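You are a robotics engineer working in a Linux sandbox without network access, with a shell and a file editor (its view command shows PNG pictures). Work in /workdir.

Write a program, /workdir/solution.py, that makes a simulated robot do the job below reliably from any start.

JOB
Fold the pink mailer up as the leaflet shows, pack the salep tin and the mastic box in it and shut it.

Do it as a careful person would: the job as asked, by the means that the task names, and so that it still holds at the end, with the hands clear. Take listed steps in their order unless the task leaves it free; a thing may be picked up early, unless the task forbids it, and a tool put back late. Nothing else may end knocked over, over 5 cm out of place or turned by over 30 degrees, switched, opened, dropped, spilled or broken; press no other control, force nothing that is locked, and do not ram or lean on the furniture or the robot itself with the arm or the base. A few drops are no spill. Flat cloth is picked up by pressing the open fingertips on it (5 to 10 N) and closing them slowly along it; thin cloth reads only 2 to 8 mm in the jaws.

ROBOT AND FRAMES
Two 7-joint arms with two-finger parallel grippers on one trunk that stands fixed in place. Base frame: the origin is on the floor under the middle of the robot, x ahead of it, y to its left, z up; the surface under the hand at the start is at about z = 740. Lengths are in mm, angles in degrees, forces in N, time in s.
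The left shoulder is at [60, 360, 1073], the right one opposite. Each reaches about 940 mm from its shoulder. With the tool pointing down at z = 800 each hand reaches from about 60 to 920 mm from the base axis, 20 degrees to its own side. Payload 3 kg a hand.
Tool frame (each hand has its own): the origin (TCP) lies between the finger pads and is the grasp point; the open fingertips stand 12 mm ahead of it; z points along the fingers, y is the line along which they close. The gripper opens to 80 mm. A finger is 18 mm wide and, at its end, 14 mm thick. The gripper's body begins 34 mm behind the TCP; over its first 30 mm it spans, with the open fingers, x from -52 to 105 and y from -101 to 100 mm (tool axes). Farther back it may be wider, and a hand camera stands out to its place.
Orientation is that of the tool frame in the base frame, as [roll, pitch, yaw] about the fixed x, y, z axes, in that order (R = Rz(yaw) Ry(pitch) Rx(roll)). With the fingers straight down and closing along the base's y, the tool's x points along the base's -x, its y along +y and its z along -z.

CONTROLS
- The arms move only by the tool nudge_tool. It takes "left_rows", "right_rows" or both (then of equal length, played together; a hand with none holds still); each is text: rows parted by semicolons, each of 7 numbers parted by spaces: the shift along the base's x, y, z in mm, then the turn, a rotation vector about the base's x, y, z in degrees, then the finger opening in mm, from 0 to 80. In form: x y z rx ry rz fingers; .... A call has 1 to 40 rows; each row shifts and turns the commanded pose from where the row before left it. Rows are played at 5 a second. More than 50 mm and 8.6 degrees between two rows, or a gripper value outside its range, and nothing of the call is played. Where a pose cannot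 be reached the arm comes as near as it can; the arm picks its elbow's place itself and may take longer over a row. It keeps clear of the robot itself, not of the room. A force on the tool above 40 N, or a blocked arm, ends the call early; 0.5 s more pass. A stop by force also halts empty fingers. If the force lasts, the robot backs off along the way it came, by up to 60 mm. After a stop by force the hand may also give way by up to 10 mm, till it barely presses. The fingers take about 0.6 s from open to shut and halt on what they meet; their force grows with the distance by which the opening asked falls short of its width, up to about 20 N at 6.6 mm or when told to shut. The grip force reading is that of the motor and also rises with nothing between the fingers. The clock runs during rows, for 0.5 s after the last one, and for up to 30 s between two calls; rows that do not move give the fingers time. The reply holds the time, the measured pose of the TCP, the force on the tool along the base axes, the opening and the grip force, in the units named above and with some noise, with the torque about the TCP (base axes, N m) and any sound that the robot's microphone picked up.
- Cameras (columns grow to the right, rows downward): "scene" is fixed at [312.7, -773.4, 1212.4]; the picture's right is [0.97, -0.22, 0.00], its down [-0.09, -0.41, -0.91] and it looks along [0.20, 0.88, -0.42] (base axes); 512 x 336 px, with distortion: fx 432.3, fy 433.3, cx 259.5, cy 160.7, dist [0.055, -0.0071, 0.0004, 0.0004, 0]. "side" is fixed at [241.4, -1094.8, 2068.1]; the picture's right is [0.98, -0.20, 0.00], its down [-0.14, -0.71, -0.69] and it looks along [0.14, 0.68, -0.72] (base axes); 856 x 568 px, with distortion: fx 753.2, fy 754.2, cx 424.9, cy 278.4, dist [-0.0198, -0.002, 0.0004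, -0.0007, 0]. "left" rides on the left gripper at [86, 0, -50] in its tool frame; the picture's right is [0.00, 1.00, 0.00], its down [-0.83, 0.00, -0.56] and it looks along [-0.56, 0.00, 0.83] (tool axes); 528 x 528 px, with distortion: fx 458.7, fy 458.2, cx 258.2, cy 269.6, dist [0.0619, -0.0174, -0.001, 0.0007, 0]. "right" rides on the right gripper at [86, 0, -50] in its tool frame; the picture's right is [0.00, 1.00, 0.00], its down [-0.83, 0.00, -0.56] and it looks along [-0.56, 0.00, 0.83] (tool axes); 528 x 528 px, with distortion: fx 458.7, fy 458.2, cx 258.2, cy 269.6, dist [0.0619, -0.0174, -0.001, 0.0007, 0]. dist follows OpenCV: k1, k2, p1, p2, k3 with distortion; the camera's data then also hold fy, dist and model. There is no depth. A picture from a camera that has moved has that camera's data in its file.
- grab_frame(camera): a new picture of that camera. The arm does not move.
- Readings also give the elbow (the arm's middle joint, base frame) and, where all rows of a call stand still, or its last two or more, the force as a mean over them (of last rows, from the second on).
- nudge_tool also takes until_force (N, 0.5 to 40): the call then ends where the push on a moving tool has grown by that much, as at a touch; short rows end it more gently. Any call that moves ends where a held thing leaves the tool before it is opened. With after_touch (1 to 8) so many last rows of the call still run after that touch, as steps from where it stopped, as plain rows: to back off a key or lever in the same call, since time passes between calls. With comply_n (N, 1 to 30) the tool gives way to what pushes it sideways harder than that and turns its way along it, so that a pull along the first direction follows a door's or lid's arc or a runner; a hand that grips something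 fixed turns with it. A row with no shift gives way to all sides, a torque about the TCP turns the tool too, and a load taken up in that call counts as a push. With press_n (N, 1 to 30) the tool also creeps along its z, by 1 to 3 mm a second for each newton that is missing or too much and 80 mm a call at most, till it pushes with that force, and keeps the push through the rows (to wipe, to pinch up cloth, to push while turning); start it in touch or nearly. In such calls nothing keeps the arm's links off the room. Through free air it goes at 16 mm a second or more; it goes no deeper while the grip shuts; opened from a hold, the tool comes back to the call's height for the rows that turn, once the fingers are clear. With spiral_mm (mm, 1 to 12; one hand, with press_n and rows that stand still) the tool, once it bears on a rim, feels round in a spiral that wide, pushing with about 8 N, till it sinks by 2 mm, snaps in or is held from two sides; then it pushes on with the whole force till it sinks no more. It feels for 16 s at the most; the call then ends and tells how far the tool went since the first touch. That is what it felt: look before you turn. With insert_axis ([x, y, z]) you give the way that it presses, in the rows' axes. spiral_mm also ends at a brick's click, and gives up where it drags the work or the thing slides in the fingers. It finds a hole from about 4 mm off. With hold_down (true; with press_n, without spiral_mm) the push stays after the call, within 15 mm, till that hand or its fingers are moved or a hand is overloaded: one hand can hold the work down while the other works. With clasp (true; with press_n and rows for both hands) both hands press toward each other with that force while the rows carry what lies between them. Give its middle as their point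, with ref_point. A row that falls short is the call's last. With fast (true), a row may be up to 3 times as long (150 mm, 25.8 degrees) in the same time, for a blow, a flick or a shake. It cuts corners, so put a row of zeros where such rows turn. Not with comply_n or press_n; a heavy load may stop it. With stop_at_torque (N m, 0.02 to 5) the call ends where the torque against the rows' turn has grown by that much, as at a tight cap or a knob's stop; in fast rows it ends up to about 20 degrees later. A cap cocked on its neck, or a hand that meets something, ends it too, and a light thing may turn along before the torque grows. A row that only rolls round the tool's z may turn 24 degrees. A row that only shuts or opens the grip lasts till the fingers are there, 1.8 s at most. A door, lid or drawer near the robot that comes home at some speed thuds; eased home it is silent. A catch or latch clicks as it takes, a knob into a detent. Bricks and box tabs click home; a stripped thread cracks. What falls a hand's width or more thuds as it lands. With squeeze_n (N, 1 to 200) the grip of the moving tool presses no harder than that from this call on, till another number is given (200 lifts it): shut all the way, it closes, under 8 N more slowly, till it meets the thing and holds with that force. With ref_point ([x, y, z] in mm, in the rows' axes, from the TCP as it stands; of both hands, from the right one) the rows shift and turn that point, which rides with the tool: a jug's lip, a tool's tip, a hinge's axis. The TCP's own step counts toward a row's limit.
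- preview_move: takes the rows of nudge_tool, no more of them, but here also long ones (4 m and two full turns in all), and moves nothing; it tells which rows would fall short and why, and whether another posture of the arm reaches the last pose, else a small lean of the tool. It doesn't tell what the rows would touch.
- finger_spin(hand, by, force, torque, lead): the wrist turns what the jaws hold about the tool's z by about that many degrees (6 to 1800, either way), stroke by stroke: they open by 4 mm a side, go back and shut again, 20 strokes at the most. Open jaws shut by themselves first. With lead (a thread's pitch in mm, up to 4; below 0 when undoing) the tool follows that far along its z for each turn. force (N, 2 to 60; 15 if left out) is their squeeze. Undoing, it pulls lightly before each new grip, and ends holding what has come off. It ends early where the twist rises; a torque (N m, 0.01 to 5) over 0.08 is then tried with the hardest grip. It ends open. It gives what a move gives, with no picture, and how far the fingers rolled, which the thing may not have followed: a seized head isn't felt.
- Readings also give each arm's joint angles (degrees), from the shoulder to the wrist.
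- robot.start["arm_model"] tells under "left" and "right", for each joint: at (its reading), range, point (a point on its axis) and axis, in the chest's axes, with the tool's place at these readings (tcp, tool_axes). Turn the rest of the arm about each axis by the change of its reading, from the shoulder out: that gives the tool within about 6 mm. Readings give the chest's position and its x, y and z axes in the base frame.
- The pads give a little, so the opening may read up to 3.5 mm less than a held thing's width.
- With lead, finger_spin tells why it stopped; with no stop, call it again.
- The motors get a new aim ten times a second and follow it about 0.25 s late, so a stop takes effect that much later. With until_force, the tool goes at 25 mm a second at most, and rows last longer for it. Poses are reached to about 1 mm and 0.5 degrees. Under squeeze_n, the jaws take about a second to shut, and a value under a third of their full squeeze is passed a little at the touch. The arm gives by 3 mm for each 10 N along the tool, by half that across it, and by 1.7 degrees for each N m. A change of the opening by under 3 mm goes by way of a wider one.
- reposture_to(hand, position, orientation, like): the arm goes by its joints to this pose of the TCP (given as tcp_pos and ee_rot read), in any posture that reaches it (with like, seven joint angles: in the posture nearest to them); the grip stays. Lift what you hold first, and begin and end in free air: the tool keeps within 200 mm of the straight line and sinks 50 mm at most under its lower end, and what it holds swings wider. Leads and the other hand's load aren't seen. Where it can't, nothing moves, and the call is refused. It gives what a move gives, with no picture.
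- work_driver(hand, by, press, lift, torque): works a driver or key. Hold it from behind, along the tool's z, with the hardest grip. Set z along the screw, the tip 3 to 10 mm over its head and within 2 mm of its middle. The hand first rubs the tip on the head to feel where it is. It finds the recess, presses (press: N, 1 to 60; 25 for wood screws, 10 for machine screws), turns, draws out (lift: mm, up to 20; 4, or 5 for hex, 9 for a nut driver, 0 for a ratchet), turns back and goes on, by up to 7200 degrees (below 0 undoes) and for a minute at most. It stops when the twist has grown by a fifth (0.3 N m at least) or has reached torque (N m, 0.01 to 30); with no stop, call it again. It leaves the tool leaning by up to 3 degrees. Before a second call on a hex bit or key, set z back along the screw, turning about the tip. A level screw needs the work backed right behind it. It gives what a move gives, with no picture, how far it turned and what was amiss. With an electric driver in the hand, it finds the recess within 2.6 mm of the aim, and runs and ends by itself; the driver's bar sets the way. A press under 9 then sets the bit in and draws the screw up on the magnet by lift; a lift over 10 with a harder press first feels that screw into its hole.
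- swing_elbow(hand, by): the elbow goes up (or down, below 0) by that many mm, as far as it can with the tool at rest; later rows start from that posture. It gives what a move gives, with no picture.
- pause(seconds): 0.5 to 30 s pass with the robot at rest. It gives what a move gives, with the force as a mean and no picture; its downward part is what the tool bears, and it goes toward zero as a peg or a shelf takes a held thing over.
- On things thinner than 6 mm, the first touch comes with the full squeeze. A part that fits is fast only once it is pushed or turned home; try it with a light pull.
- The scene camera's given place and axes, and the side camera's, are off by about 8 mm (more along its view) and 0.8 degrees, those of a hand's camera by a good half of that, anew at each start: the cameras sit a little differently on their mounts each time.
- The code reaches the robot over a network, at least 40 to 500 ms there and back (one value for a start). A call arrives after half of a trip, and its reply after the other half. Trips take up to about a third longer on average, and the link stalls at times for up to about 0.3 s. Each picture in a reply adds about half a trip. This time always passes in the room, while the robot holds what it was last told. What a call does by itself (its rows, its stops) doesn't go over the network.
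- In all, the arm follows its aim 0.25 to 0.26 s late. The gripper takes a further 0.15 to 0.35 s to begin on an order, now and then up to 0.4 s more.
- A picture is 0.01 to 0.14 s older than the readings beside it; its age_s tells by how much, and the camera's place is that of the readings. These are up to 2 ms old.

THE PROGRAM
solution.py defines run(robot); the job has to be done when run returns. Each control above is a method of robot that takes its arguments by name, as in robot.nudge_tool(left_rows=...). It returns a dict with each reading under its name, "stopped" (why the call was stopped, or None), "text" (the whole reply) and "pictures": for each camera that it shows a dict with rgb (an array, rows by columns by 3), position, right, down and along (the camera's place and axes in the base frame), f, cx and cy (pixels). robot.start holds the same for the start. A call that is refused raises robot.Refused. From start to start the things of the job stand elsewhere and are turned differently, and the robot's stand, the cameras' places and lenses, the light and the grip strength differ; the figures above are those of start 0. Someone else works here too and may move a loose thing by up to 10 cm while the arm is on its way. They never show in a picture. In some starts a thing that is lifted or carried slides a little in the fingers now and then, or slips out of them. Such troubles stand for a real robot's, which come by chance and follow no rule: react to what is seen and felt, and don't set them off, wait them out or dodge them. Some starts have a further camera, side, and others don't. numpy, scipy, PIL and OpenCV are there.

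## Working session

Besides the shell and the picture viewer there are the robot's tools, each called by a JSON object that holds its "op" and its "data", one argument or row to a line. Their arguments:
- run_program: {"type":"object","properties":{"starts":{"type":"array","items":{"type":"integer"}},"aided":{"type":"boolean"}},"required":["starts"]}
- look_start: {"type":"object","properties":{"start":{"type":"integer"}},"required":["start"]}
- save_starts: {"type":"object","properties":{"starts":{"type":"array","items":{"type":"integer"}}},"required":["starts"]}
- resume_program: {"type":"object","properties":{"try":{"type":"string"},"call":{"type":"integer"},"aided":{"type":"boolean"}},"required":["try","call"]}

Start 0 reads:
clock: 0.0
left_tcp_pos: [444.2, 348.3, 990.2]
left_ee_rot: [180.0, 0.0, -180.0]
left_force: [0.2, 0.8, -0.4]
left_wrist_torque: [-0.02, -0.01, -0.02]
left_opening: 79.8
left_grip_force: 0.1
left_joint angles: [-1.8, -22.0, 3.7, 154.7, 1.9, 47.4, 0.4]
left_elbow: [19.3, 351.5, 1399.7]
right_tcp_pos: [575.2, -133.2, 1059.8]
right_ee_rot: [180.0, 0.0, -180.0]
right_force: [0.8, -0.1, 0.3]
right_wrist_torque: [-0.02, 0.02, -0.02]
right_opening: 80.2
right_grip_force: 0.0
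right_joint angles: [19.2, 3.2, 4.6, 116.3, -0.3, 60.5, 23.9]
right_elbow: [152.5, -321.8, 1382.8]
chest position: [-0.0, 0.0, 1073.0]
chest axes: [[1.0, 0.0004, 0.0], [-0.0004, 1.0, 0.0], [0.0, 0.0, 1.0]]
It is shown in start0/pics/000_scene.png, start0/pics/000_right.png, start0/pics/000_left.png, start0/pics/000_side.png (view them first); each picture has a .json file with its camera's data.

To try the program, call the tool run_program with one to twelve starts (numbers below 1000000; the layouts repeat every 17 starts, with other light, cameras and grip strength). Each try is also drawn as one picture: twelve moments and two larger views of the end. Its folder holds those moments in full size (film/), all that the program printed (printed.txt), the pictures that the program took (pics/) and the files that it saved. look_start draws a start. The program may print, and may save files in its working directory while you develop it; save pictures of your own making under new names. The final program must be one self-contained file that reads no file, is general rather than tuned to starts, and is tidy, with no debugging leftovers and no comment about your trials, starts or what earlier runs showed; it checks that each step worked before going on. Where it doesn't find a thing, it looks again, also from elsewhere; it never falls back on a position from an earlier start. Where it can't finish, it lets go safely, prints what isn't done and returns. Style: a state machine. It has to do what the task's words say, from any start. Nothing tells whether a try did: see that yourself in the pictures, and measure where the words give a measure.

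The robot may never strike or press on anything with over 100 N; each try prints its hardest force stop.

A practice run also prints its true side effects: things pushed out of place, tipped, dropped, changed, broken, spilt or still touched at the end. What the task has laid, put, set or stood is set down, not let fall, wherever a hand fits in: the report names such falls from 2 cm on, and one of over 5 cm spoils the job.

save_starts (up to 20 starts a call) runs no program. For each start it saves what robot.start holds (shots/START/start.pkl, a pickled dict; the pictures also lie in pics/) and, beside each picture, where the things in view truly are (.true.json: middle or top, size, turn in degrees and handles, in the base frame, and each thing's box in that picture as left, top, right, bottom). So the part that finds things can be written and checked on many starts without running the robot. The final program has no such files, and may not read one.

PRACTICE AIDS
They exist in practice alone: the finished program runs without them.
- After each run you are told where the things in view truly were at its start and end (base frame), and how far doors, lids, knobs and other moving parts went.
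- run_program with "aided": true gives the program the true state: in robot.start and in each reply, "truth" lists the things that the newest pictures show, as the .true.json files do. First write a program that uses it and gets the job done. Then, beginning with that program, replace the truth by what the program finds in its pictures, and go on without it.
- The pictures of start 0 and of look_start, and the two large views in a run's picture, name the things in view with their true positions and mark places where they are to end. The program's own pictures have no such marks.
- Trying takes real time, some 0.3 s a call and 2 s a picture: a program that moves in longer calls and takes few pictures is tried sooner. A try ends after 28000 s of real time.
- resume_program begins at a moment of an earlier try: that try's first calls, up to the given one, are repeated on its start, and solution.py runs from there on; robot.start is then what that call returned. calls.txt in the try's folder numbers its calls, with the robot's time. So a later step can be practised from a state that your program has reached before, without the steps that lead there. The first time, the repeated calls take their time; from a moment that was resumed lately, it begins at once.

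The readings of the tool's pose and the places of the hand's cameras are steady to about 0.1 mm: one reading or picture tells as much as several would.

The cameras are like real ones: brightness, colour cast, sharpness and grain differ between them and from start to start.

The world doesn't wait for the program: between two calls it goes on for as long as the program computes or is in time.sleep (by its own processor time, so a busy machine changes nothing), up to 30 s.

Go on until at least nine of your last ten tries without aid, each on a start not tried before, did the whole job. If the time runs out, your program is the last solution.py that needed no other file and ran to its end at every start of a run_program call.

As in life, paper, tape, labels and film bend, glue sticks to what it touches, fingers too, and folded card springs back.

```bash
cd /workdir; ls -laR . | head -60; nproc; free -g; python3 -V; python3 -c "import numpy, scipy, cv2, PIL; print(numpy.__version__, scipy.__version__, cv2.__version__, PIL.__version__)"; pip list 2>/dev/null | head -100
```

```text
.:
total 16
drwxr-xr-x  4 agent agent 4096 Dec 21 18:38 .
drwxr-xr-x 22 root  root  4096 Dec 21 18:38 ..
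drwxr-xr-x  2 agent agent 4096 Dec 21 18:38 pics
drwxr-xr-x  3 agent agent 4096 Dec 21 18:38 start0

./pics:
total 8
drwxr-xr-x 2 agent agent 4096 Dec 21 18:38 .
drwxr-xr-x 4 agent agent 4096 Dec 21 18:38 ..

./start0:
total 12
drwxr-xr-x 3 agent agent 4096 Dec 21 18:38 .
drwxr-xr-x 4 agent agent 4096 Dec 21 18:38 ..
drwxr-xr-x 2 agent agent 4096 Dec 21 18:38 pics

./start0/pics:
total 1436
drwxr-xr-x 2 agent agent   4096 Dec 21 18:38 .
drwxr-xr-x 3 agent agent   4096 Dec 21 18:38 ..
-rw-r--r-- 1 agent agent    271 Jan  1  1970 000_left.json
-rw-r--r-- 1 agent agent 320933 Jan  1  1970 000_left.png
-rw-r--r-- 1 agent agent    272 Jan  1  1970 000_right.json
-rw-r--r-- 1 agent agent 286004 Jan  1  1970 000_right.png
-rw-r--r-- 1 agent agent    274 Jan  1  1970 000_scene.json
-rw-r--r-- 1 agent agent 231287 Jan  1  1970 000_scene.png
-rw-r--r-- 1 agent agent    276 Jan  1  1970 000_side.json
-rw-r--r-- 1 agent agent 601890 Jan  1  1970 000_side.png
2
               total        used        free      shared  buff/cache   available
Mem:               3           0           3           0           0           3
Swap:              0           0           0
Python 3.13.15
2.3.5 1.16.1 4.12.0 12.3.0
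```

View /workdir/start0/pics/000_scene.png

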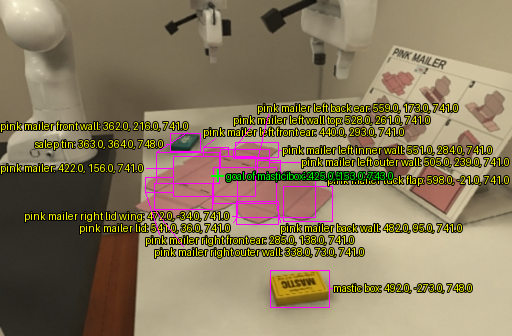

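View /workdir/start0/pics/000_right.png

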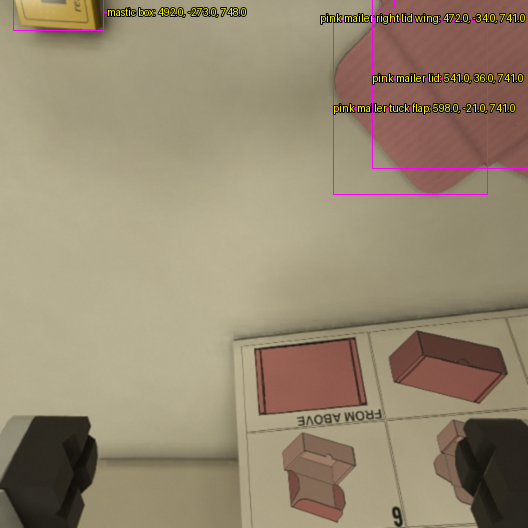

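View /workdir/start0/pics/000_left.png

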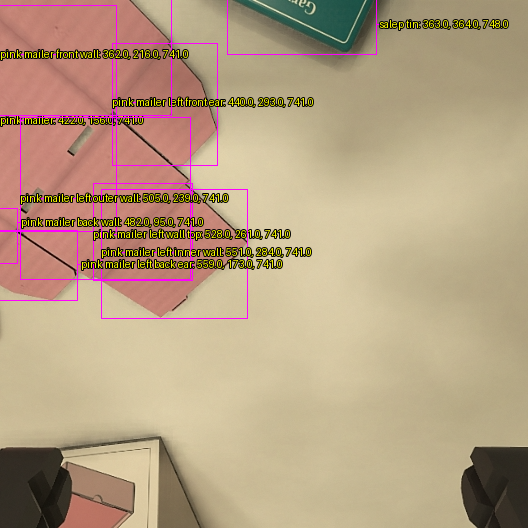

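View /workdir/start0/pics/000_side.png

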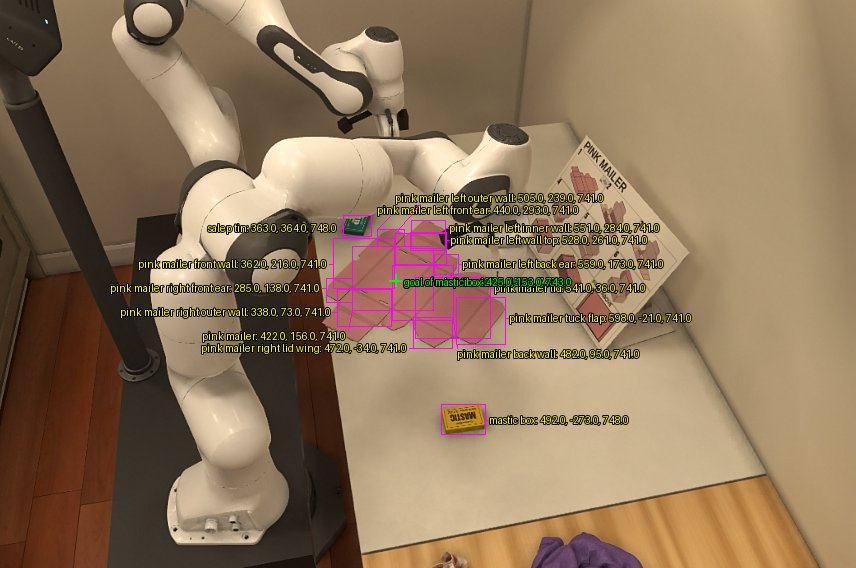

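{"op": "save_starts", "data": {
  "starts": [0,1,2,3,4,5,6,7,8,9,10,11,12,13,14,15,16]
}}

```text
shots/0: start.pkl, pics/000_scene.true.json, pics/000_right.true.json, pics/000_left.true.json, pics/000_side.true.json
shots/1: start.pkl, pics/000_scene.true.json, pics/000_right.true.json, pics/000_left.true.json, pics/000_side.true.json
shots/2: start.pkl, pics/000_scene.true.json, pics/000_right.true.json, pics/000_left.true.json, pics/000_side.true.json
shots/3: start.pkl, pics/000_scene.true.json, pics/000_right.true.json, pics/000_left.true.json, pics/000_side.true.json
shots/4: start.pkl, pics/000_scene.true.json, pics/000_right.true.json, pics/000_left.true.json, pics/000_side.true.json
shots/5: start.pkl, pics/000_scene.true.json, pics/000_right.true.json, pics/000_left.true.json, pics/000_side.true.json
shots/6: start.pkl, pics/000_scene.true.json, pics/000_right.true.json, pics/000_left.true.json, pics/000_side.true.json
shots/7: start.pkl, pics/000_scene.true.json, pics/000_right.true.json, pics/000_left.true.json, pics/000_side.true.json
shots/8: start.pkl, pics/000_scene.true.json, pics/000_right.true.json, pics/000_left.true.json, pics/000_side.true.json
shots/9: start.pkl, pics/000_scene.true.json, pics/000_right.true.json, pics/000_left.true.json, pics/000_side.true.json
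shots/10: start.pkl, pics/000_scene.true.json, pics/000_right.true.json, pics/000_left.true.json, pics/000_side.true.json
shots/11: start.pkl, pics/000_scene.true.json, pics/000_right.true.json, pics/000_left.true.json, pics/000_side.true.json
shots/12: start.pkl, pics/000_scene.true.json, pics/000_right.true.json, pics/000_left.true.json, pics/000_side.true.json
shots/13: start.pkl, pics/000_scene.true.json, pics/000_right.true.json, pics/000_left.true.json, pics/000_side.true.json
shots/14: start.pkl, pics/000_scene.true.json, pics/000_right.true.json, pics/000_left.true.json, pics/000_side.true.json
shots/15: start.pkl, pics/000_scene.true.json, pics/000_right.true.json, pics/000_left.true.json, pics/000_side.true.json
shots/16: start.pkl, pics/000_scene.true.json, pics/000_right.true.json, pics/000_left.true.json, pics/000_side.true.json
```

```bash
cd /workdir; cat start0/pics/*.json; ls -R shots | head -40
```

```text
{"position": [358.1, 347.7, 1040.6], "right": [-0.0004, 1.0, 0.0003], "down": [0.8268, 0.0001, 0.5624], "along": [0.5624, 0.0005, -0.8268], "f": 458.7, "cx": 258.2, "cy": 269.6, "fy": 458.2, "dist": [0.0619, -0.0174, -0.001, 0.0007, 0], "model": "radial", "age_s": 0.078}{"position": [487.9, -133.4, 1109.9], "right": [-0.0007, 1.0, 0.0005], "down": [0.8266, 0.0003, 0.5627], "along": [0.5627, 0.0008, -0.8266], "f": 458.7, "cx": 258.2, "cy": 269.6, "fy": 458.2, "dist": [0.0619, -0.0174, -0.001, 0.0007, 0], "model": "radial", "age_s": 0.107}{"position": [312.7, -773.4, 1212.4], "right": [0.9746, -0.2239, 0.0], "down": [-0.0939, -0.4087, -0.9078], "along": [0.2033, 0.8848, -0.4193], "f": 432.3, "cx": 259.5, "cy": 160.7, "fy": 433.3, "dist": [0.055, -0.0071, 0.0004, 0.0004, 0], "model": "radial", "age_s": 0.091}{"position": [241.4, -1094.8, 2068.1], "right":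 [0.9799, -0.1994, 0.0], "down": [-0.144, -0.7078, -0.6916], "along": [0.1379, 0.6777, -0.7223], "f": 753.2, "cx": 424.9, "cy": 278.4, "fy": 754.2, "dist": [-0.0198, -0.002, 0.0004, -0.0007, 0], "model": "radial", "age_s": 0.104}shots:
0
1
10
11
12
13
14
15
16
2
3
4
5
6
7
8
9

shots/0:
pics
start.pkl

shots/0/pics:
000_left.json
000_left.png
000_left.true.json
000_right.json
000_right.png
000_right.true.json
000_scene.json
000_scene.png
000_scene.true.json
000_side.json
000_side.png
000_side.true.json

shots/1:
pics
start.pkl
```

```bash
cd /workdir; cat shots/0/pics/000_side.true.json; echo; python3 -c "
import pickle
s=pickle.load(open('shots/0/start.pkl','rb'))
for k,v in s.items():
    if k=='pictures':
        for c,p in v.items(): print(c,{a:(b.shape if hasattr(b,'shape') and b.ndim>1 else b) for a,b in p.items()})
    else: print(k,v)
"
```

```text
{"time_s": 0.0, "things": [{"name": "pink mailer", "centre": [422.0, 156.0, 741.0], "size": [176.0, 113.0, 3.0], "yaw": -135.0, "tilt": 0, "foot_top_z": [740.0, 743.0], "box": [352, 246, 433, 310]}, {"name": "salep tin", "centre": [363.0, 364.0, 748.0], "size": [95.0, 56.0, 17.0], "yaw": -112.0, "tilt": 0, "foot_top_z": [740.0, 757.0], "box": [343, 215, 371, 236]}, {"name": "pink mailer inside", "top": [425.0, 153.0, 743.0], "size": [132.0, 86.0], "yaw": -135.0}, {"name": "mastic box", "centre": [492.0, -273.0, 748.0], "size": [80.0, 50.0, 17.0], "yaw": 178.0, "tilt": 0, "foot_top_z": [740.0, 757.0], "box": [441, 404, 485, 434]}, {"name": "pink mailer left front ear", "centre": [440.0, 293.0, 741.0], "handles": [[457.0, 304.0, 741.0]], "moves": "turns", "axis": [0.7, -0.71, 0.0], "pivot": [421.0, 277.0, 741.0], "now": -0.0, "shut_open": [90.0, 0.0], "box": [377, 229, 404, 246]}, {"name": "pink mailer left wall top", "centre":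 [528.0, 261.0, 741.0], "moves": "turns", "axis": [0.7, -0.71, 0.0], "pivot": [526.0, 259.0, 741.0], "now": 0.0, "shut_open": [90.0, 0.0], "box": [410, 232, 446, 250]}, {"name": "pink mailer left inner wall", "centre": [551.0, 284.0, 741.0], "handles": [[565.0, 298.0, 741.0]], "moves": "turns", "axis": [0.7, -0.71, 0.0], "pivot": [530.0, 264.0, 741.0], "now": 0.0, "shut_open": [90.0, 0.0], "box": [411, 220, 445, 248]}, {"name": "pink mailer left outer wall", "centre": [505.0, 239.0, 741.0], "moves": "turns", "axis": [0.7, -0.71, 0.0], "pivot": [484.0, 218.0, 741.0], "now": -0.0, "shut_open": [90.0, 0.0], "box": [395, 233, 446, 264]}, {"name": "pink mailer front wall", "centre": [362.0, 216.0, 741.0], "moves": "turns", "axis": [0.71, 0.7, 0.0], "pivot": [382.0, 196.0, 741.0], "now": 0.0, "shut_open": [90.0, 0.0], "box": [333, 238, 394, 288]}, {"name": "pink mailer left back ear", "centre": [559.0, 173.0, 741.0], "handles": [[570.0, 190.0, 741.0]], "moves": "turns", "axis": [0.7, -0.71, 0.0], "pivot": [543.0, 154.0, 741.0], "now": 0.0, "shut_open": [90.0, 0.0], "box": [434, 254, 458, 274]}, {"name": "pink mailer tuck flap", "centre": [598.0, -21.0, 741.0], "handles": [[610.0, -34.0, 741.0]], "moves": "turns", "axis": [-0.71, -0.7, 0.0], "pivot": [580.0, -3.0, 741.0], "now": -0.0, "shut_open": [90.0, 0.0], "box": [456, 297, 505, 344]}, {"name": "pink mailer right lid wing", "centre": [472.0, -34.0, 741.0], "handles": [[466.0, -57.0, 741.0]], "moves": "turns", "axis": [-0.7, 0.71, 0.0], "pivot": [485.0, -18.0, 741.0], "now": 0.0, "shut_open": [90.0, 0.0], "box": [413, 317, 452, 348]}, {"name": "pink mailer back wall", "centre": [482.0, 95.0, 741.0], "moves": "turns", "axis": [-0.71, -0.7, 0.0], "pivot": [462.0, 116.0, 741.0], "now": -0.0, "shut_open": [90.0, 0.0], "box": [392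, 265, 453, 320]}, {"name": "pink mailer lid", "centre": [541.0, 36.0, 741.0], "moves": "turns", "axis": [-0.71, -0.7, 0.0], "pivot": [503.0, 75.0, 741.0], "now": -0.0, "shut_open": [90.0, 0.0], "box": [415, 277, 490, 338]}, {"name": "pink mailer right front ear", "centre": [285.0, 138.0, 741.0], "handles": [[273.0, 121.0, 741.0]], "moves": "turns", "axis": [-0.7, 0.71, 0.0], "pivot": [301.0, 157.0, 741.0], "now": -0.0, "shut_open": [90.0, 0.0], "box": [326, 278, 352, 302]}, {"name": "pink mailer right outer wall", "centre": [338.0, 73.0, 741.0], "moves": "turns", "axis": [-0.7, 0.71, 0.0], "pivot": [359.0, 94.0, 741.0], "now": -0.0, "shut_open": [90.0, 0.0], "box": [337, 289, 391, 326]}]}
stopped None
text clock: 0.0
left_tcp_pos: [444.2, 348.3, 990.2]
left_ee_rot: [180.0, 0.0, -180.0]
left_force: [0.2, 0.8, -0.4]
left_wrist_torque: [-0.02, -0.01, -0.02]
left_opening: 79.8
left_grip_force: 0.1
left_joint angles: [-1.8, -22.0, 3.7, 154.7, 1.9, 47.4, 0.4]
left_elbow: [19.3, 351.5, 1399.7]
right_tcp_pos: [575.2, -133.2, 1059.8]
right_ee_rot: [180.0, 0.0, -180.0]
right_force: [0.8, -0.1, 0.3]
right_wrist_torque: [-0.02, 0.02, -0.02]
right_opening: 80.2
right_grip_force: 0.0
right_joint angles: [19.2, 3.2, 4.6, 116.3, -0.3, 60.5, 23.9]
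right_elbow: [152.5, -321.8, 1382.8]
chest position: [-0.0, 0.0, 1073.0]
chest axes: [[1.0, 0.0004, 0.0], [-0.0004, 1.0, 0.0], [0.0, 0.0, 1.0]]
clock 0.0
left_tcp_pos [444.2, 348.3, 990.2]
left_ee_rot [180.0, 0.0, -180.0]
left_force [0.2, 0.8, -0.4]
left_wrist_torque [-0.02, -0.01, -0.02]
left_opening 79.8
left_grip_force 0.1
left_joint angles [-1.8, -22.0, 3.7, 154.7, 1.9, 47.4, 0.4]
left_elbow [19.3, 351.5, 1399.7]
right_tcp_pos [575.2, -133.2, 1059.8]
right_ee_rot [180.0, 0.0, -180.0]
right_force [0.8, -0.1, 0.3]
right_wrist_torque [-0.02, 0.02, -0.02]
right_opening 80.2
right_grip_force 0.0
right_joint angles [19.2, 3.2, 4.6, 116.3, -0.3, 60.5, 23.9]
right_elbow [152.5, -321.8, 1382.8]
chest position [-0.0, 0.0, 1073.0]
chest axes [[1.0, 0.0004, 0.0], [-0.0004, 1.0, 0.0], [0.0, 0.0, 1.0]]
scene {'position': array([ 312.7, -773.4, 1212.4]), 'right': array([ 0.9746, -0.2239,  0.    ]), 'down': array([-0.0939, -0.4087, -0.9078]), 'along': array([ 0.2033,  0.8848, -0.4193]), 'f': 432.3, 'cx': 259.5, 'cy': 160.7, 'fy': 433.3, 'dist': array([ 0.055 , -0.0071,  0.0004,  0.0004,  0.    ]), 'model': 'radial', 'age_s': 0.091, 'rgb': (336, 512, 3)}
right {'position': array([ 487.9, -133.4, 1109.9]), 'right': array([-7.e-04,  1.e+00,  5.e-04]), 'down': array([8.266e-01, 3.000e-04, 5.627e-01]), 'along': array([ 5.627e-01,  8.000e-04, -8.266e-01]), 'f': 458.7, 'cx': 258.2, 'cy': 269.6, 'fy': 458.2, 'dist': array([ 0.0619, -0.0174, -0.001 ,  0.0007,  0.    ]), 'model': 'radial', 'age_s': 0.107, 'rgb': (528, 528, 3)}
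left {'position': array([ 358.1,  347.7, 1040.6]), 'right': array([-4.e-04,  1.e+00,  3.e-04]), 'down': array([8.268e-01, 1.000e-04, 5.624e-01]), 'along': array([ 5.624e-01,  5.000e-04, -8.268e-01]), 'f': 458.7, 'cx': 258.2, 'cy': 269.6, 'fy': 458.2, 'dist': array([ 0.0619, -0.0174, -0.001 ,  0.0007,  0.    ]), 'model': 'radial', 'age_s': 0.078, 'rgb': (528, 528, 3)}
side {'position': array([  241.4, -1094.8,  2068.1]), 'right': array([ 0.9799, -0.1994,  0.    ]), 'down': array([-0.144 , -0.7078, -0.6916]), 'along': array([ 0.1379,  0.6777, -0.7223]), 'f': 753.2, 'cx': 424.9, 'cy': 278.4, 'fy': 754.2, 'dist': array([-0.0198, -0.002 ,  0.0004, -0.0007,  0.    ]), 'model': 'radial', 'age_s': 0.104, 'rgb': (568, 856, 3)}
arm_model {'left': {'at': [-1.76, -22.04, 3.66, 154.66, 1.86, 47.36, 0.39], 'range': [[-164.0, 164.0], [-99.0, 99.0], [-164.0, 164.0], [6.0, 174.0], [-164.0, 164.0], [-33.0, 179.0], [-209.0, 119.0]], 'point': [[60.0, 360.0, 0.0], [60.0, 360.0, 0.0], [-58.5, 356.4, 292.9], [17.9, 353.4, 323.8], [356.2, 348.6, 124.3], [356.2, 348.6, 124.3], [444.2, 348.0, 17.3]], 'axis': [[0.0, 0.0, -1.0], [-0.0307, 0.9995, 0.0], [0.3751, 0.0115, -0.9269], [0.0285, 0.9993, 0.024], [-0.7355, 0.0047, 0.6775], [0.0064, 1.0, 0.0], [0.0, 0.0, 1.0]], 'slides': [False, False, False, False, False, False, False], 'tcp': [444.2, 348.0, -82.7], 'tool_axes': [[-1.0, -0.0004, 0.0], [-0.0004, 1.0, 0.0], [0.0, 0.0, -1.0]]}, 'right': {'at': [19.19, 3.19, 4.64, 116.28, -0.3, 60.54, 23.95], 'range': [[-164.0, 164.0], [-99.0, 99.0], [-164.0, 164.0], [6.0, 174.0], [-164.0, 164.0], [-33.0, 179.0], [-209.0, 119.0]], 'point': [[60.0, -360.0, 0.0], [60.0, -360.0, 0.0], [76.6, -354.2, 315.5], [152.0, -320.9, 310.9], [494.7, -169.0, 193.9], [494.7, -169.0, 193.9], [575.1, -133.3, 86.9]], 'axis': [[0.0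, 0.0, 1.0], [-0.3286, 0.9445, 0.0], [0.0526, 0.0183, 0.9984], [-0.4039, 0.9148, 0.0045], [0.7956, 0.3537, -0.4918], [-0.4062, 0.9138, 0.0], [0.0, 0.0, -1.0]], 'slides': [False, False, False, False, False, False, False], 'tcp': [575.1, -133.3, -13.1], 'tool_axes': [[-1.0, -0.0003, 0.0], [-0.0003, 1.0, 0.0], [0.0, 0.0, -1.0]]}}
```

```bash
cd /workdir; cat > t1.py <<'E'
import json,glob,pickle
for s in range(17):
    th={}
    for f in glob.glob(f'shots/{s}/pics/*.true.json'):
        for t in json.load(open(f))['things']:
            th[t['name']]=t
    st=pickle.load(open(f'shots/{s}/start.pkl','rb'))
    print(s, [k for k in ('scene','side') if k in st], st['left_tcp_pos'], st['right_tcp_pos'], st['scene']['position'], st['scene']['rgb'].shape, st['left']['rgb'].shape, st['left']['f'])
    for n,t in th.items():
        if 'size' in t: print('    ',n,t.get('centre',t.get('top')),t['size'],t['yaw'])
    print('     ',len(th))
E
python3 t1.py
python3 -c "
from PIL import Image
W=Image.new('RGB',(512*3,336*6))
for s in range(17):
    im=Image.open(f'shots/{s}/pics/000_scene.png').resize((512,336))
    W.paste(im,((s%3)*512,(s//3)*336))
W.save('pics/scenes.png')
"
```

```text
Traceback (most recent call last):
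  File "/workdir/t1.py", line 8, in <module>
    print(s, [k for k in ('scene','side') if k in st], st['left_tcp_pos'], st['right_tcp_pos'], st['scene']['position'], st['scene']['rgb'].shape, st['left']['rgb'].shape, st['left']['f'])
                                                                                                ~~^^^^^^^^^
KeyError: 'scene'
```

View /workdir/pics/scenes.png

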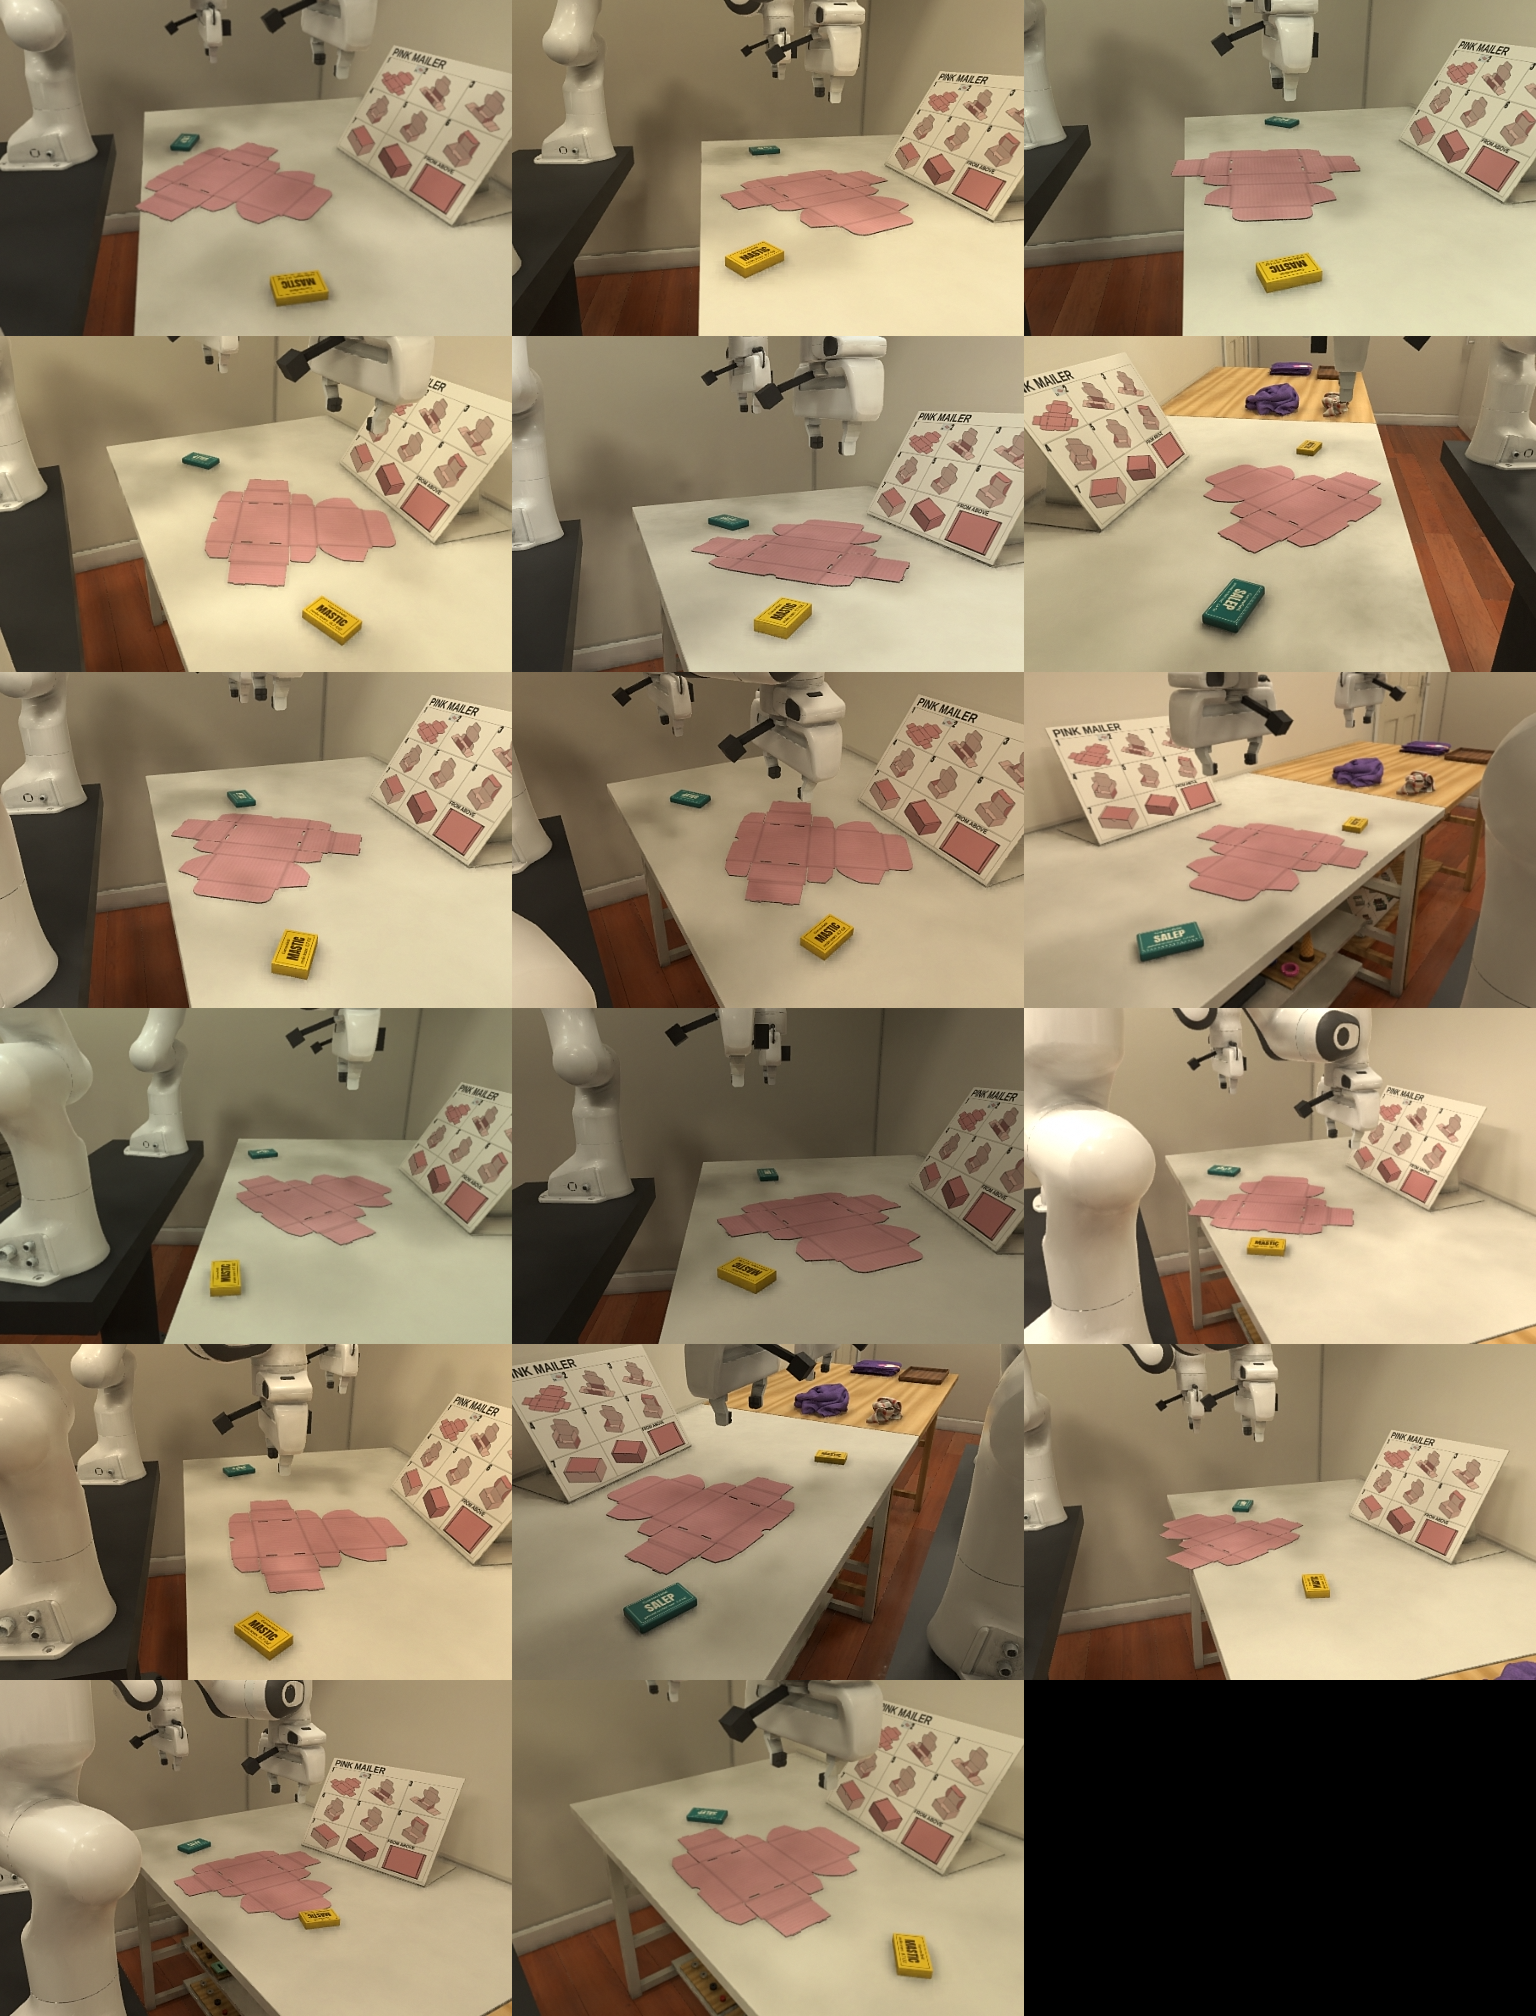

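```bash
cd /workdir; cat > t1.py <<'E'
import json,glob,pickle
for s in range(17):
    th={}
    for f in glob.glob(f'shots/{s}/pics/*.true.json'):
        for t in json.load(open(f))['things']:
            th[t['name']]=t
    st=pickle.load(open(f'shots/{s}/start.pkl','rb'))
    P=st['pictures']
    print(s, list(P), st['left_tcp_pos'], st['right_tcp_pos'], P['scene']['position'], P['scene']['rgb'].shape, P['left']['rgb'].shape, P['left']['f'], st['chest position'], st['chest axes'][0])
    for n,t in th.items():
        if 'size' in t: print('    ',n,t.get('centre',t.get('top')),t['size'],t['yaw'])
    print('     ',len(th))
E
python3 t1.py; python3 -c "
import pickle
print(pickle.load(open('/workdir/shots/0/start.pkl','rb')).keys())"
```

```text
0 ['scene', 'right', 'left', 'side'] [444.2, 348.3, 990.2] [575.2, -133.2, 1059.8] [ 312.7 -773.4 1212.4] (336, 512, 3) (528, 528, 3) 458.7 [-0.0, 0.0, 1073.0] [1.0, 0.0004, 0.0]
     pink mailer [422.0, 156.0, 741.0] [176.0, 113.0, 3.0] -135.0
     salep tin [363.0, 364.0, 748.0] [95.0, 56.0, 17.0] -112.0
     pink mailer inside [425.0, 153.0, 743.0] [132.0, 86.0] -135.0
     mastic box [492.0, -273.0, 748.0] [80.0, 50.0, 17.0] 178.0
      16
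1 ['scene', 'right', 'left', 'side'] [633.0, 236.3, 996.9] [630.6, -266.5, 990.9] [ 419.8 -977.1 1069. ] (336, 512, 3) (528, 528, 3) 458.7 [-0.0, 0.1, 1073.0] [1.0, 0.0, 0.0]
     pink mailer [657.0, -51.0, 741.0] [176.0, 113.0, 3.0] -161.0
     salep tin [603.0, 325.0, 748.0] [95.0, 56.0, 17.0] -173.0
     pink mailer inside [659.0, -55.0, 743.0] [132.0, 86.0] -161.0
     mastic box [484.0, -397.0, 748.0] [80.0, 50.0, 17.0] 33.0
      16
2 ['scene', 'right', 'left', 'side'] [597.6, 278.1, 1052.3] [618.4, -241.0, 974.7] [ 469.9 -947.6 1106.9] (336, 512, 3) (528, 528, 3) 458.7 [-0.1, 0.2, 1073.1] [1.0, 0.0, 0.0]
     pink mailer [635.0, 32.0, 741.0] [176.0, 113.0, 3.0] 173.0
     salep tin [743.0, 387.0, 748.0] [95.0, 56.0, 17.0] 138.0
     pink mailer inside [635.0, 29.0, 743.0] [132.0, 86.0] 173.0
     mastic box [591.0, -413.0, 748.0] [80.0, 50.0, 17.0] -172.0
      16
3 ['scene', 'right', 'left', 'side'] [535.7, 209.2, 1045.1] [551.5, -294.3, 1075.2] [ 217.6 -756.9 1251.5] (336, 512, 3) (528, 528, 3) 458.7 [0.0, -0.1, 1072.8] [1.0, 0.0, 0.0]
     pink mailer [558.0, -9.0, 741.0] [176.0, 113.0, 3.0] -119.0
     salep tin [528.0, 354.0, 748.0] [95.0, 56.0, 17.0] 127.0
     pink mailer inside [562.0, -11.0, 743.0] [132.0, 86.0] -119.0
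     mastic box [531.0, -325.0, 748.0] [80.0, 50.0, 17.0] -71.0
      16
4 ['scene', 'right', 'left', 'side'] [557.2, 252.1, 1024.6] [531.7, -198.6, 982.0] [ 226.9 -782.5 1045.1] (336, 512, 3) (528, 528, 3) 458.7 [0.1, 0.2, 1073.1] [1.0, 0.0, 0.0]
     pink mailer [564.0, 6.0, 741.0] [176.0, 113.0, 3.0] -46.0
     salep tin [504.0, 283.0, 748.0] [95.0, 56.0, 17.0] -65.0
     pink mailer inside [567.0, 9.0, 743.0] [132.0, 86.0] -46.0
     mastic box [443.0, -236.0, 748.0] [80.0, 50.0, 17.0] 41.0
      16
5 ['scene', 'right', 'left', 'side'] [492.6, 179.8, 1038.5] [574.3, -290.8, 1068.1] [ 522.1  836.  1175.1] (336, 512, 3) (528, 528, 3) 458.7 [-0.0, -0.1, 1073.0] [1.0, 0.0, 0.0]
     pink mailer [547.0, -9.0, 741.0] [176.0, 113.0, 3.0] -127.0
     salep tin [637.0, 335.0, 748.0] [95.0, 56.0, 17.0] 74.0
     pink mailer inside [550.0, -12.0, 743.0] [132.0, 86.0] -127.0
     mastic box [562.0, -356.0, 748.0] [80.0, 50.0, 17.0] 74.0
      16
6 ['scene', 'right', 'left', 'side'] [520.9, 154.3, 1028.5] [471.6, -254.7, 1077.8] [ 270.  -940.5 1178.2] (336, 512, 3) (528, 528, 3) 458.7 [0.2, -0.1, 1073.1] [1.0, 0.0004, 0.0]
     pink mailer [534.0, -22.0, 741.0] [176.0, 113.0, 3.0] 150.0
     salep tin [535.0, 218.0, 748.0] [95.0, 56.0, 17.0] 93.0
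     pink mailer inside [532.0, -25.0, 743.0] [132.0, 86.0] 150.0
     mastic box [455.0, -439.0, 748.0] [80.0, 50.0, 17.0] 58.0
      16
7 ['scene', 'right', 'left', 'side'] [416.6, 323.1, 982.0] [479.3, -75.3, 989.6] [ 166.8 -601.5 1256.4] (336, 512, 3) (528, 528, 3) 458.7 [0.1, -0.0, 1073.1] [1.0, 0.0004, 0.0]
     pink mailer [586.0, 116.0, 741.0] [176.0, 113.0, 3.0] -126.0
     salep tin [474.0, 420.0, 748.0] [95.0, 56.0, 17.0] 127.0
     pink mailer inside [589.0, 113.0, 743.0] [132.0, 86.0] -126.0
     mastic box [498.0, -180.0, 748.0] [80.0, 50.0, 17.0] 18.0
      16
8 ['scene', 'right', 'left', 'side'] [513.2, 278.4, 1008.6] [549.3, -229.4, 1022.3] [  48.1  766.5 1158.4] (336, 512, 3) (528, 528, 3) 458.7 [0.1, -0.0, 1073.0] [1.0, 0.0004, 0.0]
     pink mailer [636.0, -12.0, 741.0] [176.0, 113.0, 3.0] 10.0
     salep tin [531.0, 414.0, 748.0] [95.0, 56.0, 17.0] -121.0
     pink mailer inside [635.0, -8.0, 743.0] [132.0, 86.0] 10.0
     mastic box [541.0, -232.0, 748.0] [80.0, 50.0, 17.0] -79.0
      16
9 ['scene', 'right', 'left', 'side'] [647.0, 115.3, 1039.6] [571.9, -305.4, 1071.2] [  454.5 -1010.9  1147.3] (336, 512, 3) (528, 528, 3) 458.7 [-0.2, -0.1, 1072.8] [1.0, 0.0, 0.0]
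     pink mailer [505.0, -98.0, 741.0] [176.0, 113.0, 3.0] -55.0
     salep tin [405.0, 304.0, 748.0] [95.0, 56.0, 17.0] -161.0
     pink mailer inside [508.0, -96.0, 743.0] [132.0, 86.0] -55.0
     mastic box [366.0, -429.0, 748.0] [80.0, 50.0, 17.0] 97.0
      16
10 ['scene', 'right', 'left', 'side'] [501.2, 333.2, 1033.2] [408.8, -39.9, 1045.9] [ 396.2 -723.7 1068.2] (336, 512, 3) (528, 528, 3) 458.7 [-0.1, -0.0, 1073.0] [1.0, 0.0, 0.0]
     pink mailer [575.0, 128.0, 741.0] [176.0, 113.0, 3.0] -163.0
     salep tin [505.0, 453.0, 748.0] [95.0, 56.0, 17.0] -89.0
     pink mailer inside [576.0, 125.0, 743.0] [132.0, 86.0] -163.0
     mastic box [412.0, -145.0, 748.0] [80.0, 50.0, 17.0] 135.0
      16
11 ['scene', 'right', 'left', 'side'] [436.9, 316.8, 1033.9] [558.3, -135.8, 986.4] [  75.4 -966.  1242.2] (336, 512, 3) (528, 528, 3) 458.7 [0.3, 0.2, 1072.9] [1.0, 0.0, 0.0]
     pink mailer [477.0, 75.0, 741.0] [176.0, 113.0, 3.0] -31.0
     salep tin [445.0, 422.0, 748.0] [95.0, 56.0, 17.0] -39.0
     pink mailer inside [479.0, 78.0, 743.0] [132.0, 86.0] -31.0
     mastic box [396.0, -109.0, 748.0] [80.0, 50.0, 17.0] -28.0
      16
12 ['scene', 'right', 'left', 'side'] [671.9, 125.7, 1030.3] [423.3, -297.7, 974.4] [ 278.2 -981.1 1193.4] (336, 512, 3) (528, 528, 3) 458.7 [0.1, 0.1, 1073.0] [1.0, 0.0004, 0.0]
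     pink mailer [462.0, -149.0, 741.0] [176.0, 113.0, 3.0] -94.0
     salep tin [428.0, 313.0, 748.0] [95.0, 56.0, 17.0] -166.0
     pink mailer inside [466.0, -149.0, 743.0] [132.0, 86.0] -94.0
     mastic box [364.0, -468.0, 748.0] [80.0, 50.0, 17.0] -57.0
      16
13 ['scene', 'right', 'left', 'side'] [437.4, 352.6, 1022.0] [479.6, -73.0, 995.4] [ 116.2  924.9 1212.5] (336, 512, 3) (528, 528, 3) 458.7 [0.1, -0.0, 1073.0] [1.0, 0.0004, 0.0]
     pink mailer [570.0, 213.0, 741.0] [176.0, 113.0, 3.0] -97.0
     salep tin [495.0, 503.0, 748.0] [95.0, 56.0, 17.0] -112.0
     pink mailer inside [574.0, 212.0, 743.0] [132.0, 86.0] -97.0
     mastic box [473.0, -193.0, 748.0] [80.0, 50.0, 17.0] -170.0
      16
14 ['scene', 'right', 'left', 'side'] [525.0, 258.8, 1022.1] [587.4, -199.8, 1064.5] [  334.  -1163.9  1207.8] (336, 512, 3) (528, 528, 3) 458.7 [-0.0, -0.0, 1073.1] [1.0, 0.0, 0.0]
     pink mailer [600.0, -2.0, 741.0] [176.0, 113.0, 3.0] 30.0
     salep tin [677.0, 289.0, 748.0] [95.0, 56.0, 17.0] 65.0
     pink mailer inside [598.0, 1.0, 743.0] [132.0, 86.0] 30.0
     mastic box [685.0, -333.0, 748.0] [80.0, 50.0, 17.0] 76.0
      16
15 ['scene', 'right', 'left', 'side'] [473.9, 322.2, 1015.6] [560.9, -142.1, 1023.8] [  -8.8 -949.7 1280.9] (336, 512, 3) (528, 528, 3) 458.7 [0.1, 0.1, 1073.2] [1.0, 0.0004, 0.0]
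     pink mailer [599.0, 77.0, 741.0] [176.0, 113.0, 3.0] 180.0
     salep tin [537.0, 322.0, 748.0] [95.0, 56.0, 17.0] 17.0
     pink mailer inside [599.0, 73.0, 743.0] [132.0, 86.0] 180.0
     mastic box [590.0, -238.0, 748.0] [80.0, 50.0, 17.0] 162.0
      16
16 ['scene', 'right', 'left', 'side'] [572.9, 366.4, 1059.1] [497.0, -183.2, 1065.1] [ 148.7 -588.6 1263.6] (336, 512, 3) (528, 528, 3) 458.7 [-0.1, -0.1, 1073.0] [1.0, 0.0004, 0.0]
     pink mailer [585.0, 81.0, 741.0] [176.0, 113.0, 3.0] -91.0
     salep tin [654.0, 350.0, 748.0] [95.0, 56.0, 17.0] 132.0
     pink mailer inside [589.0, 81.0, 743.0] [132.0, 86.0] -91.0
     mastic box [658.0, -283.0, 748.0] [80.0, 50.0, 17.0] -135.0
      16
dict_keys(['stopped', 'text', 'clock', 'left_tcp_pos', 'left_ee_rot', 'left_force', 'left_wrist_torque', 'left_opening', 'left_grip_force', 'left_joint angles', 'left_elbow', 'right_tcp_pos', 'right_ee_rot', 'right_force', 'right_wrist_torque', 'right_opening', 'right_grip_force', 'right_joint angles', 'right_elbow', 'chest position', 'chest axes', 'pictures', 'arm_model'])
```

```bash
cd /workdir; cat > solution.py <<'E'
import numpy as np, pickle, json
from scipy.spatial.transform import Rotation as Rot
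from PIL import Image

def pose(r, h):
    return np.array(r[h+'_tcp_pos'], float), Rot.from_euler('xyz', r[h+'_ee_rot'], degrees=True)

def rows_to(p0, R0, p1, R1, g, step=45, ang=8):
    rv = (R1*R0.inv()).as_rotvec(degrees=True)
    n = int(max(1, np.ceil(np.linalg.norm(p1-p0)/step), np.ceil(np.linalg.norm(rv)/ang)))
    row = ' '.join('%.3f' % v for v in list((p1-p0)/n)+list(rv/n)+[g])
    return ';'.join([row]*n)

def cam_pose(pos, along, down):
    along = np.array(along, float); along /= np.linalg.norm(along)
    down = np.array(down, float); down -= along*(down@along); down /= np.linalg.norm(down)
    right = np.cross(down, along)
    Cw = np.c_[right, down, along]
    Ct = np.c_[[0,1,0],[-0.8268,0,-0.5624],[-0.5624,0,0.8268]]
    R = Rot.from_matrix(Cw@Ct.T)
    return np.array(pos)-R.apply([86,0,-50]), R

def run(robot):
    r = robot.start
    print(json.dumps(r['truth']))
    def go(h, p, R, g=80):
        nonlocal r
        r = robot.nudge_tool(**{h+'_rows': rows_to(*pose(r,h), np.array(p,float), R, g)})
        print(r['text']); print(list(r.keys()), list(r.get('pictures',{})))
    D = Rot.from_euler('xyz',[180,0,180],degrees=True)
    go('right', [640,-20,1060], Rot.from_euler('y',-10,degrees=True)*D)
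    q = robot.grab_frame(camera='right'); print(q['text'], list(q))
    go('right', [680,0,1060], Rot.from_euler('y',-25,degrees=True)*D)
    q = robot.grab_frame(camera='right')
    go('right', [450,-300,1060], D)
    p,R = cam_pose([450,130,1150],[0,0,-1],[1,0,0]); go('left',p,R)
    q = robot.grab_frame(camera='left')
    p,R = cam_pose([450,200,950],[0,0,-1],[1,0,0]); go('left',p,R)
    q = robot.grab_frame(camera='left')
    p,R = cam_pose([560,20,950],[0,0,-1],[1,0,0]); go('left',p,R)
    q = robot.grab_frame(camera='left')
    p,R = cam_pose([350,80,950],[0,0,-1],[1,0,0]); go('left',p,R)
    q = robot.grab_frame(camera='left')
    q = robot.grab_frame(camera='side')
    print(json.dumps(q['truth']))
E
```

```text
(no output)
```

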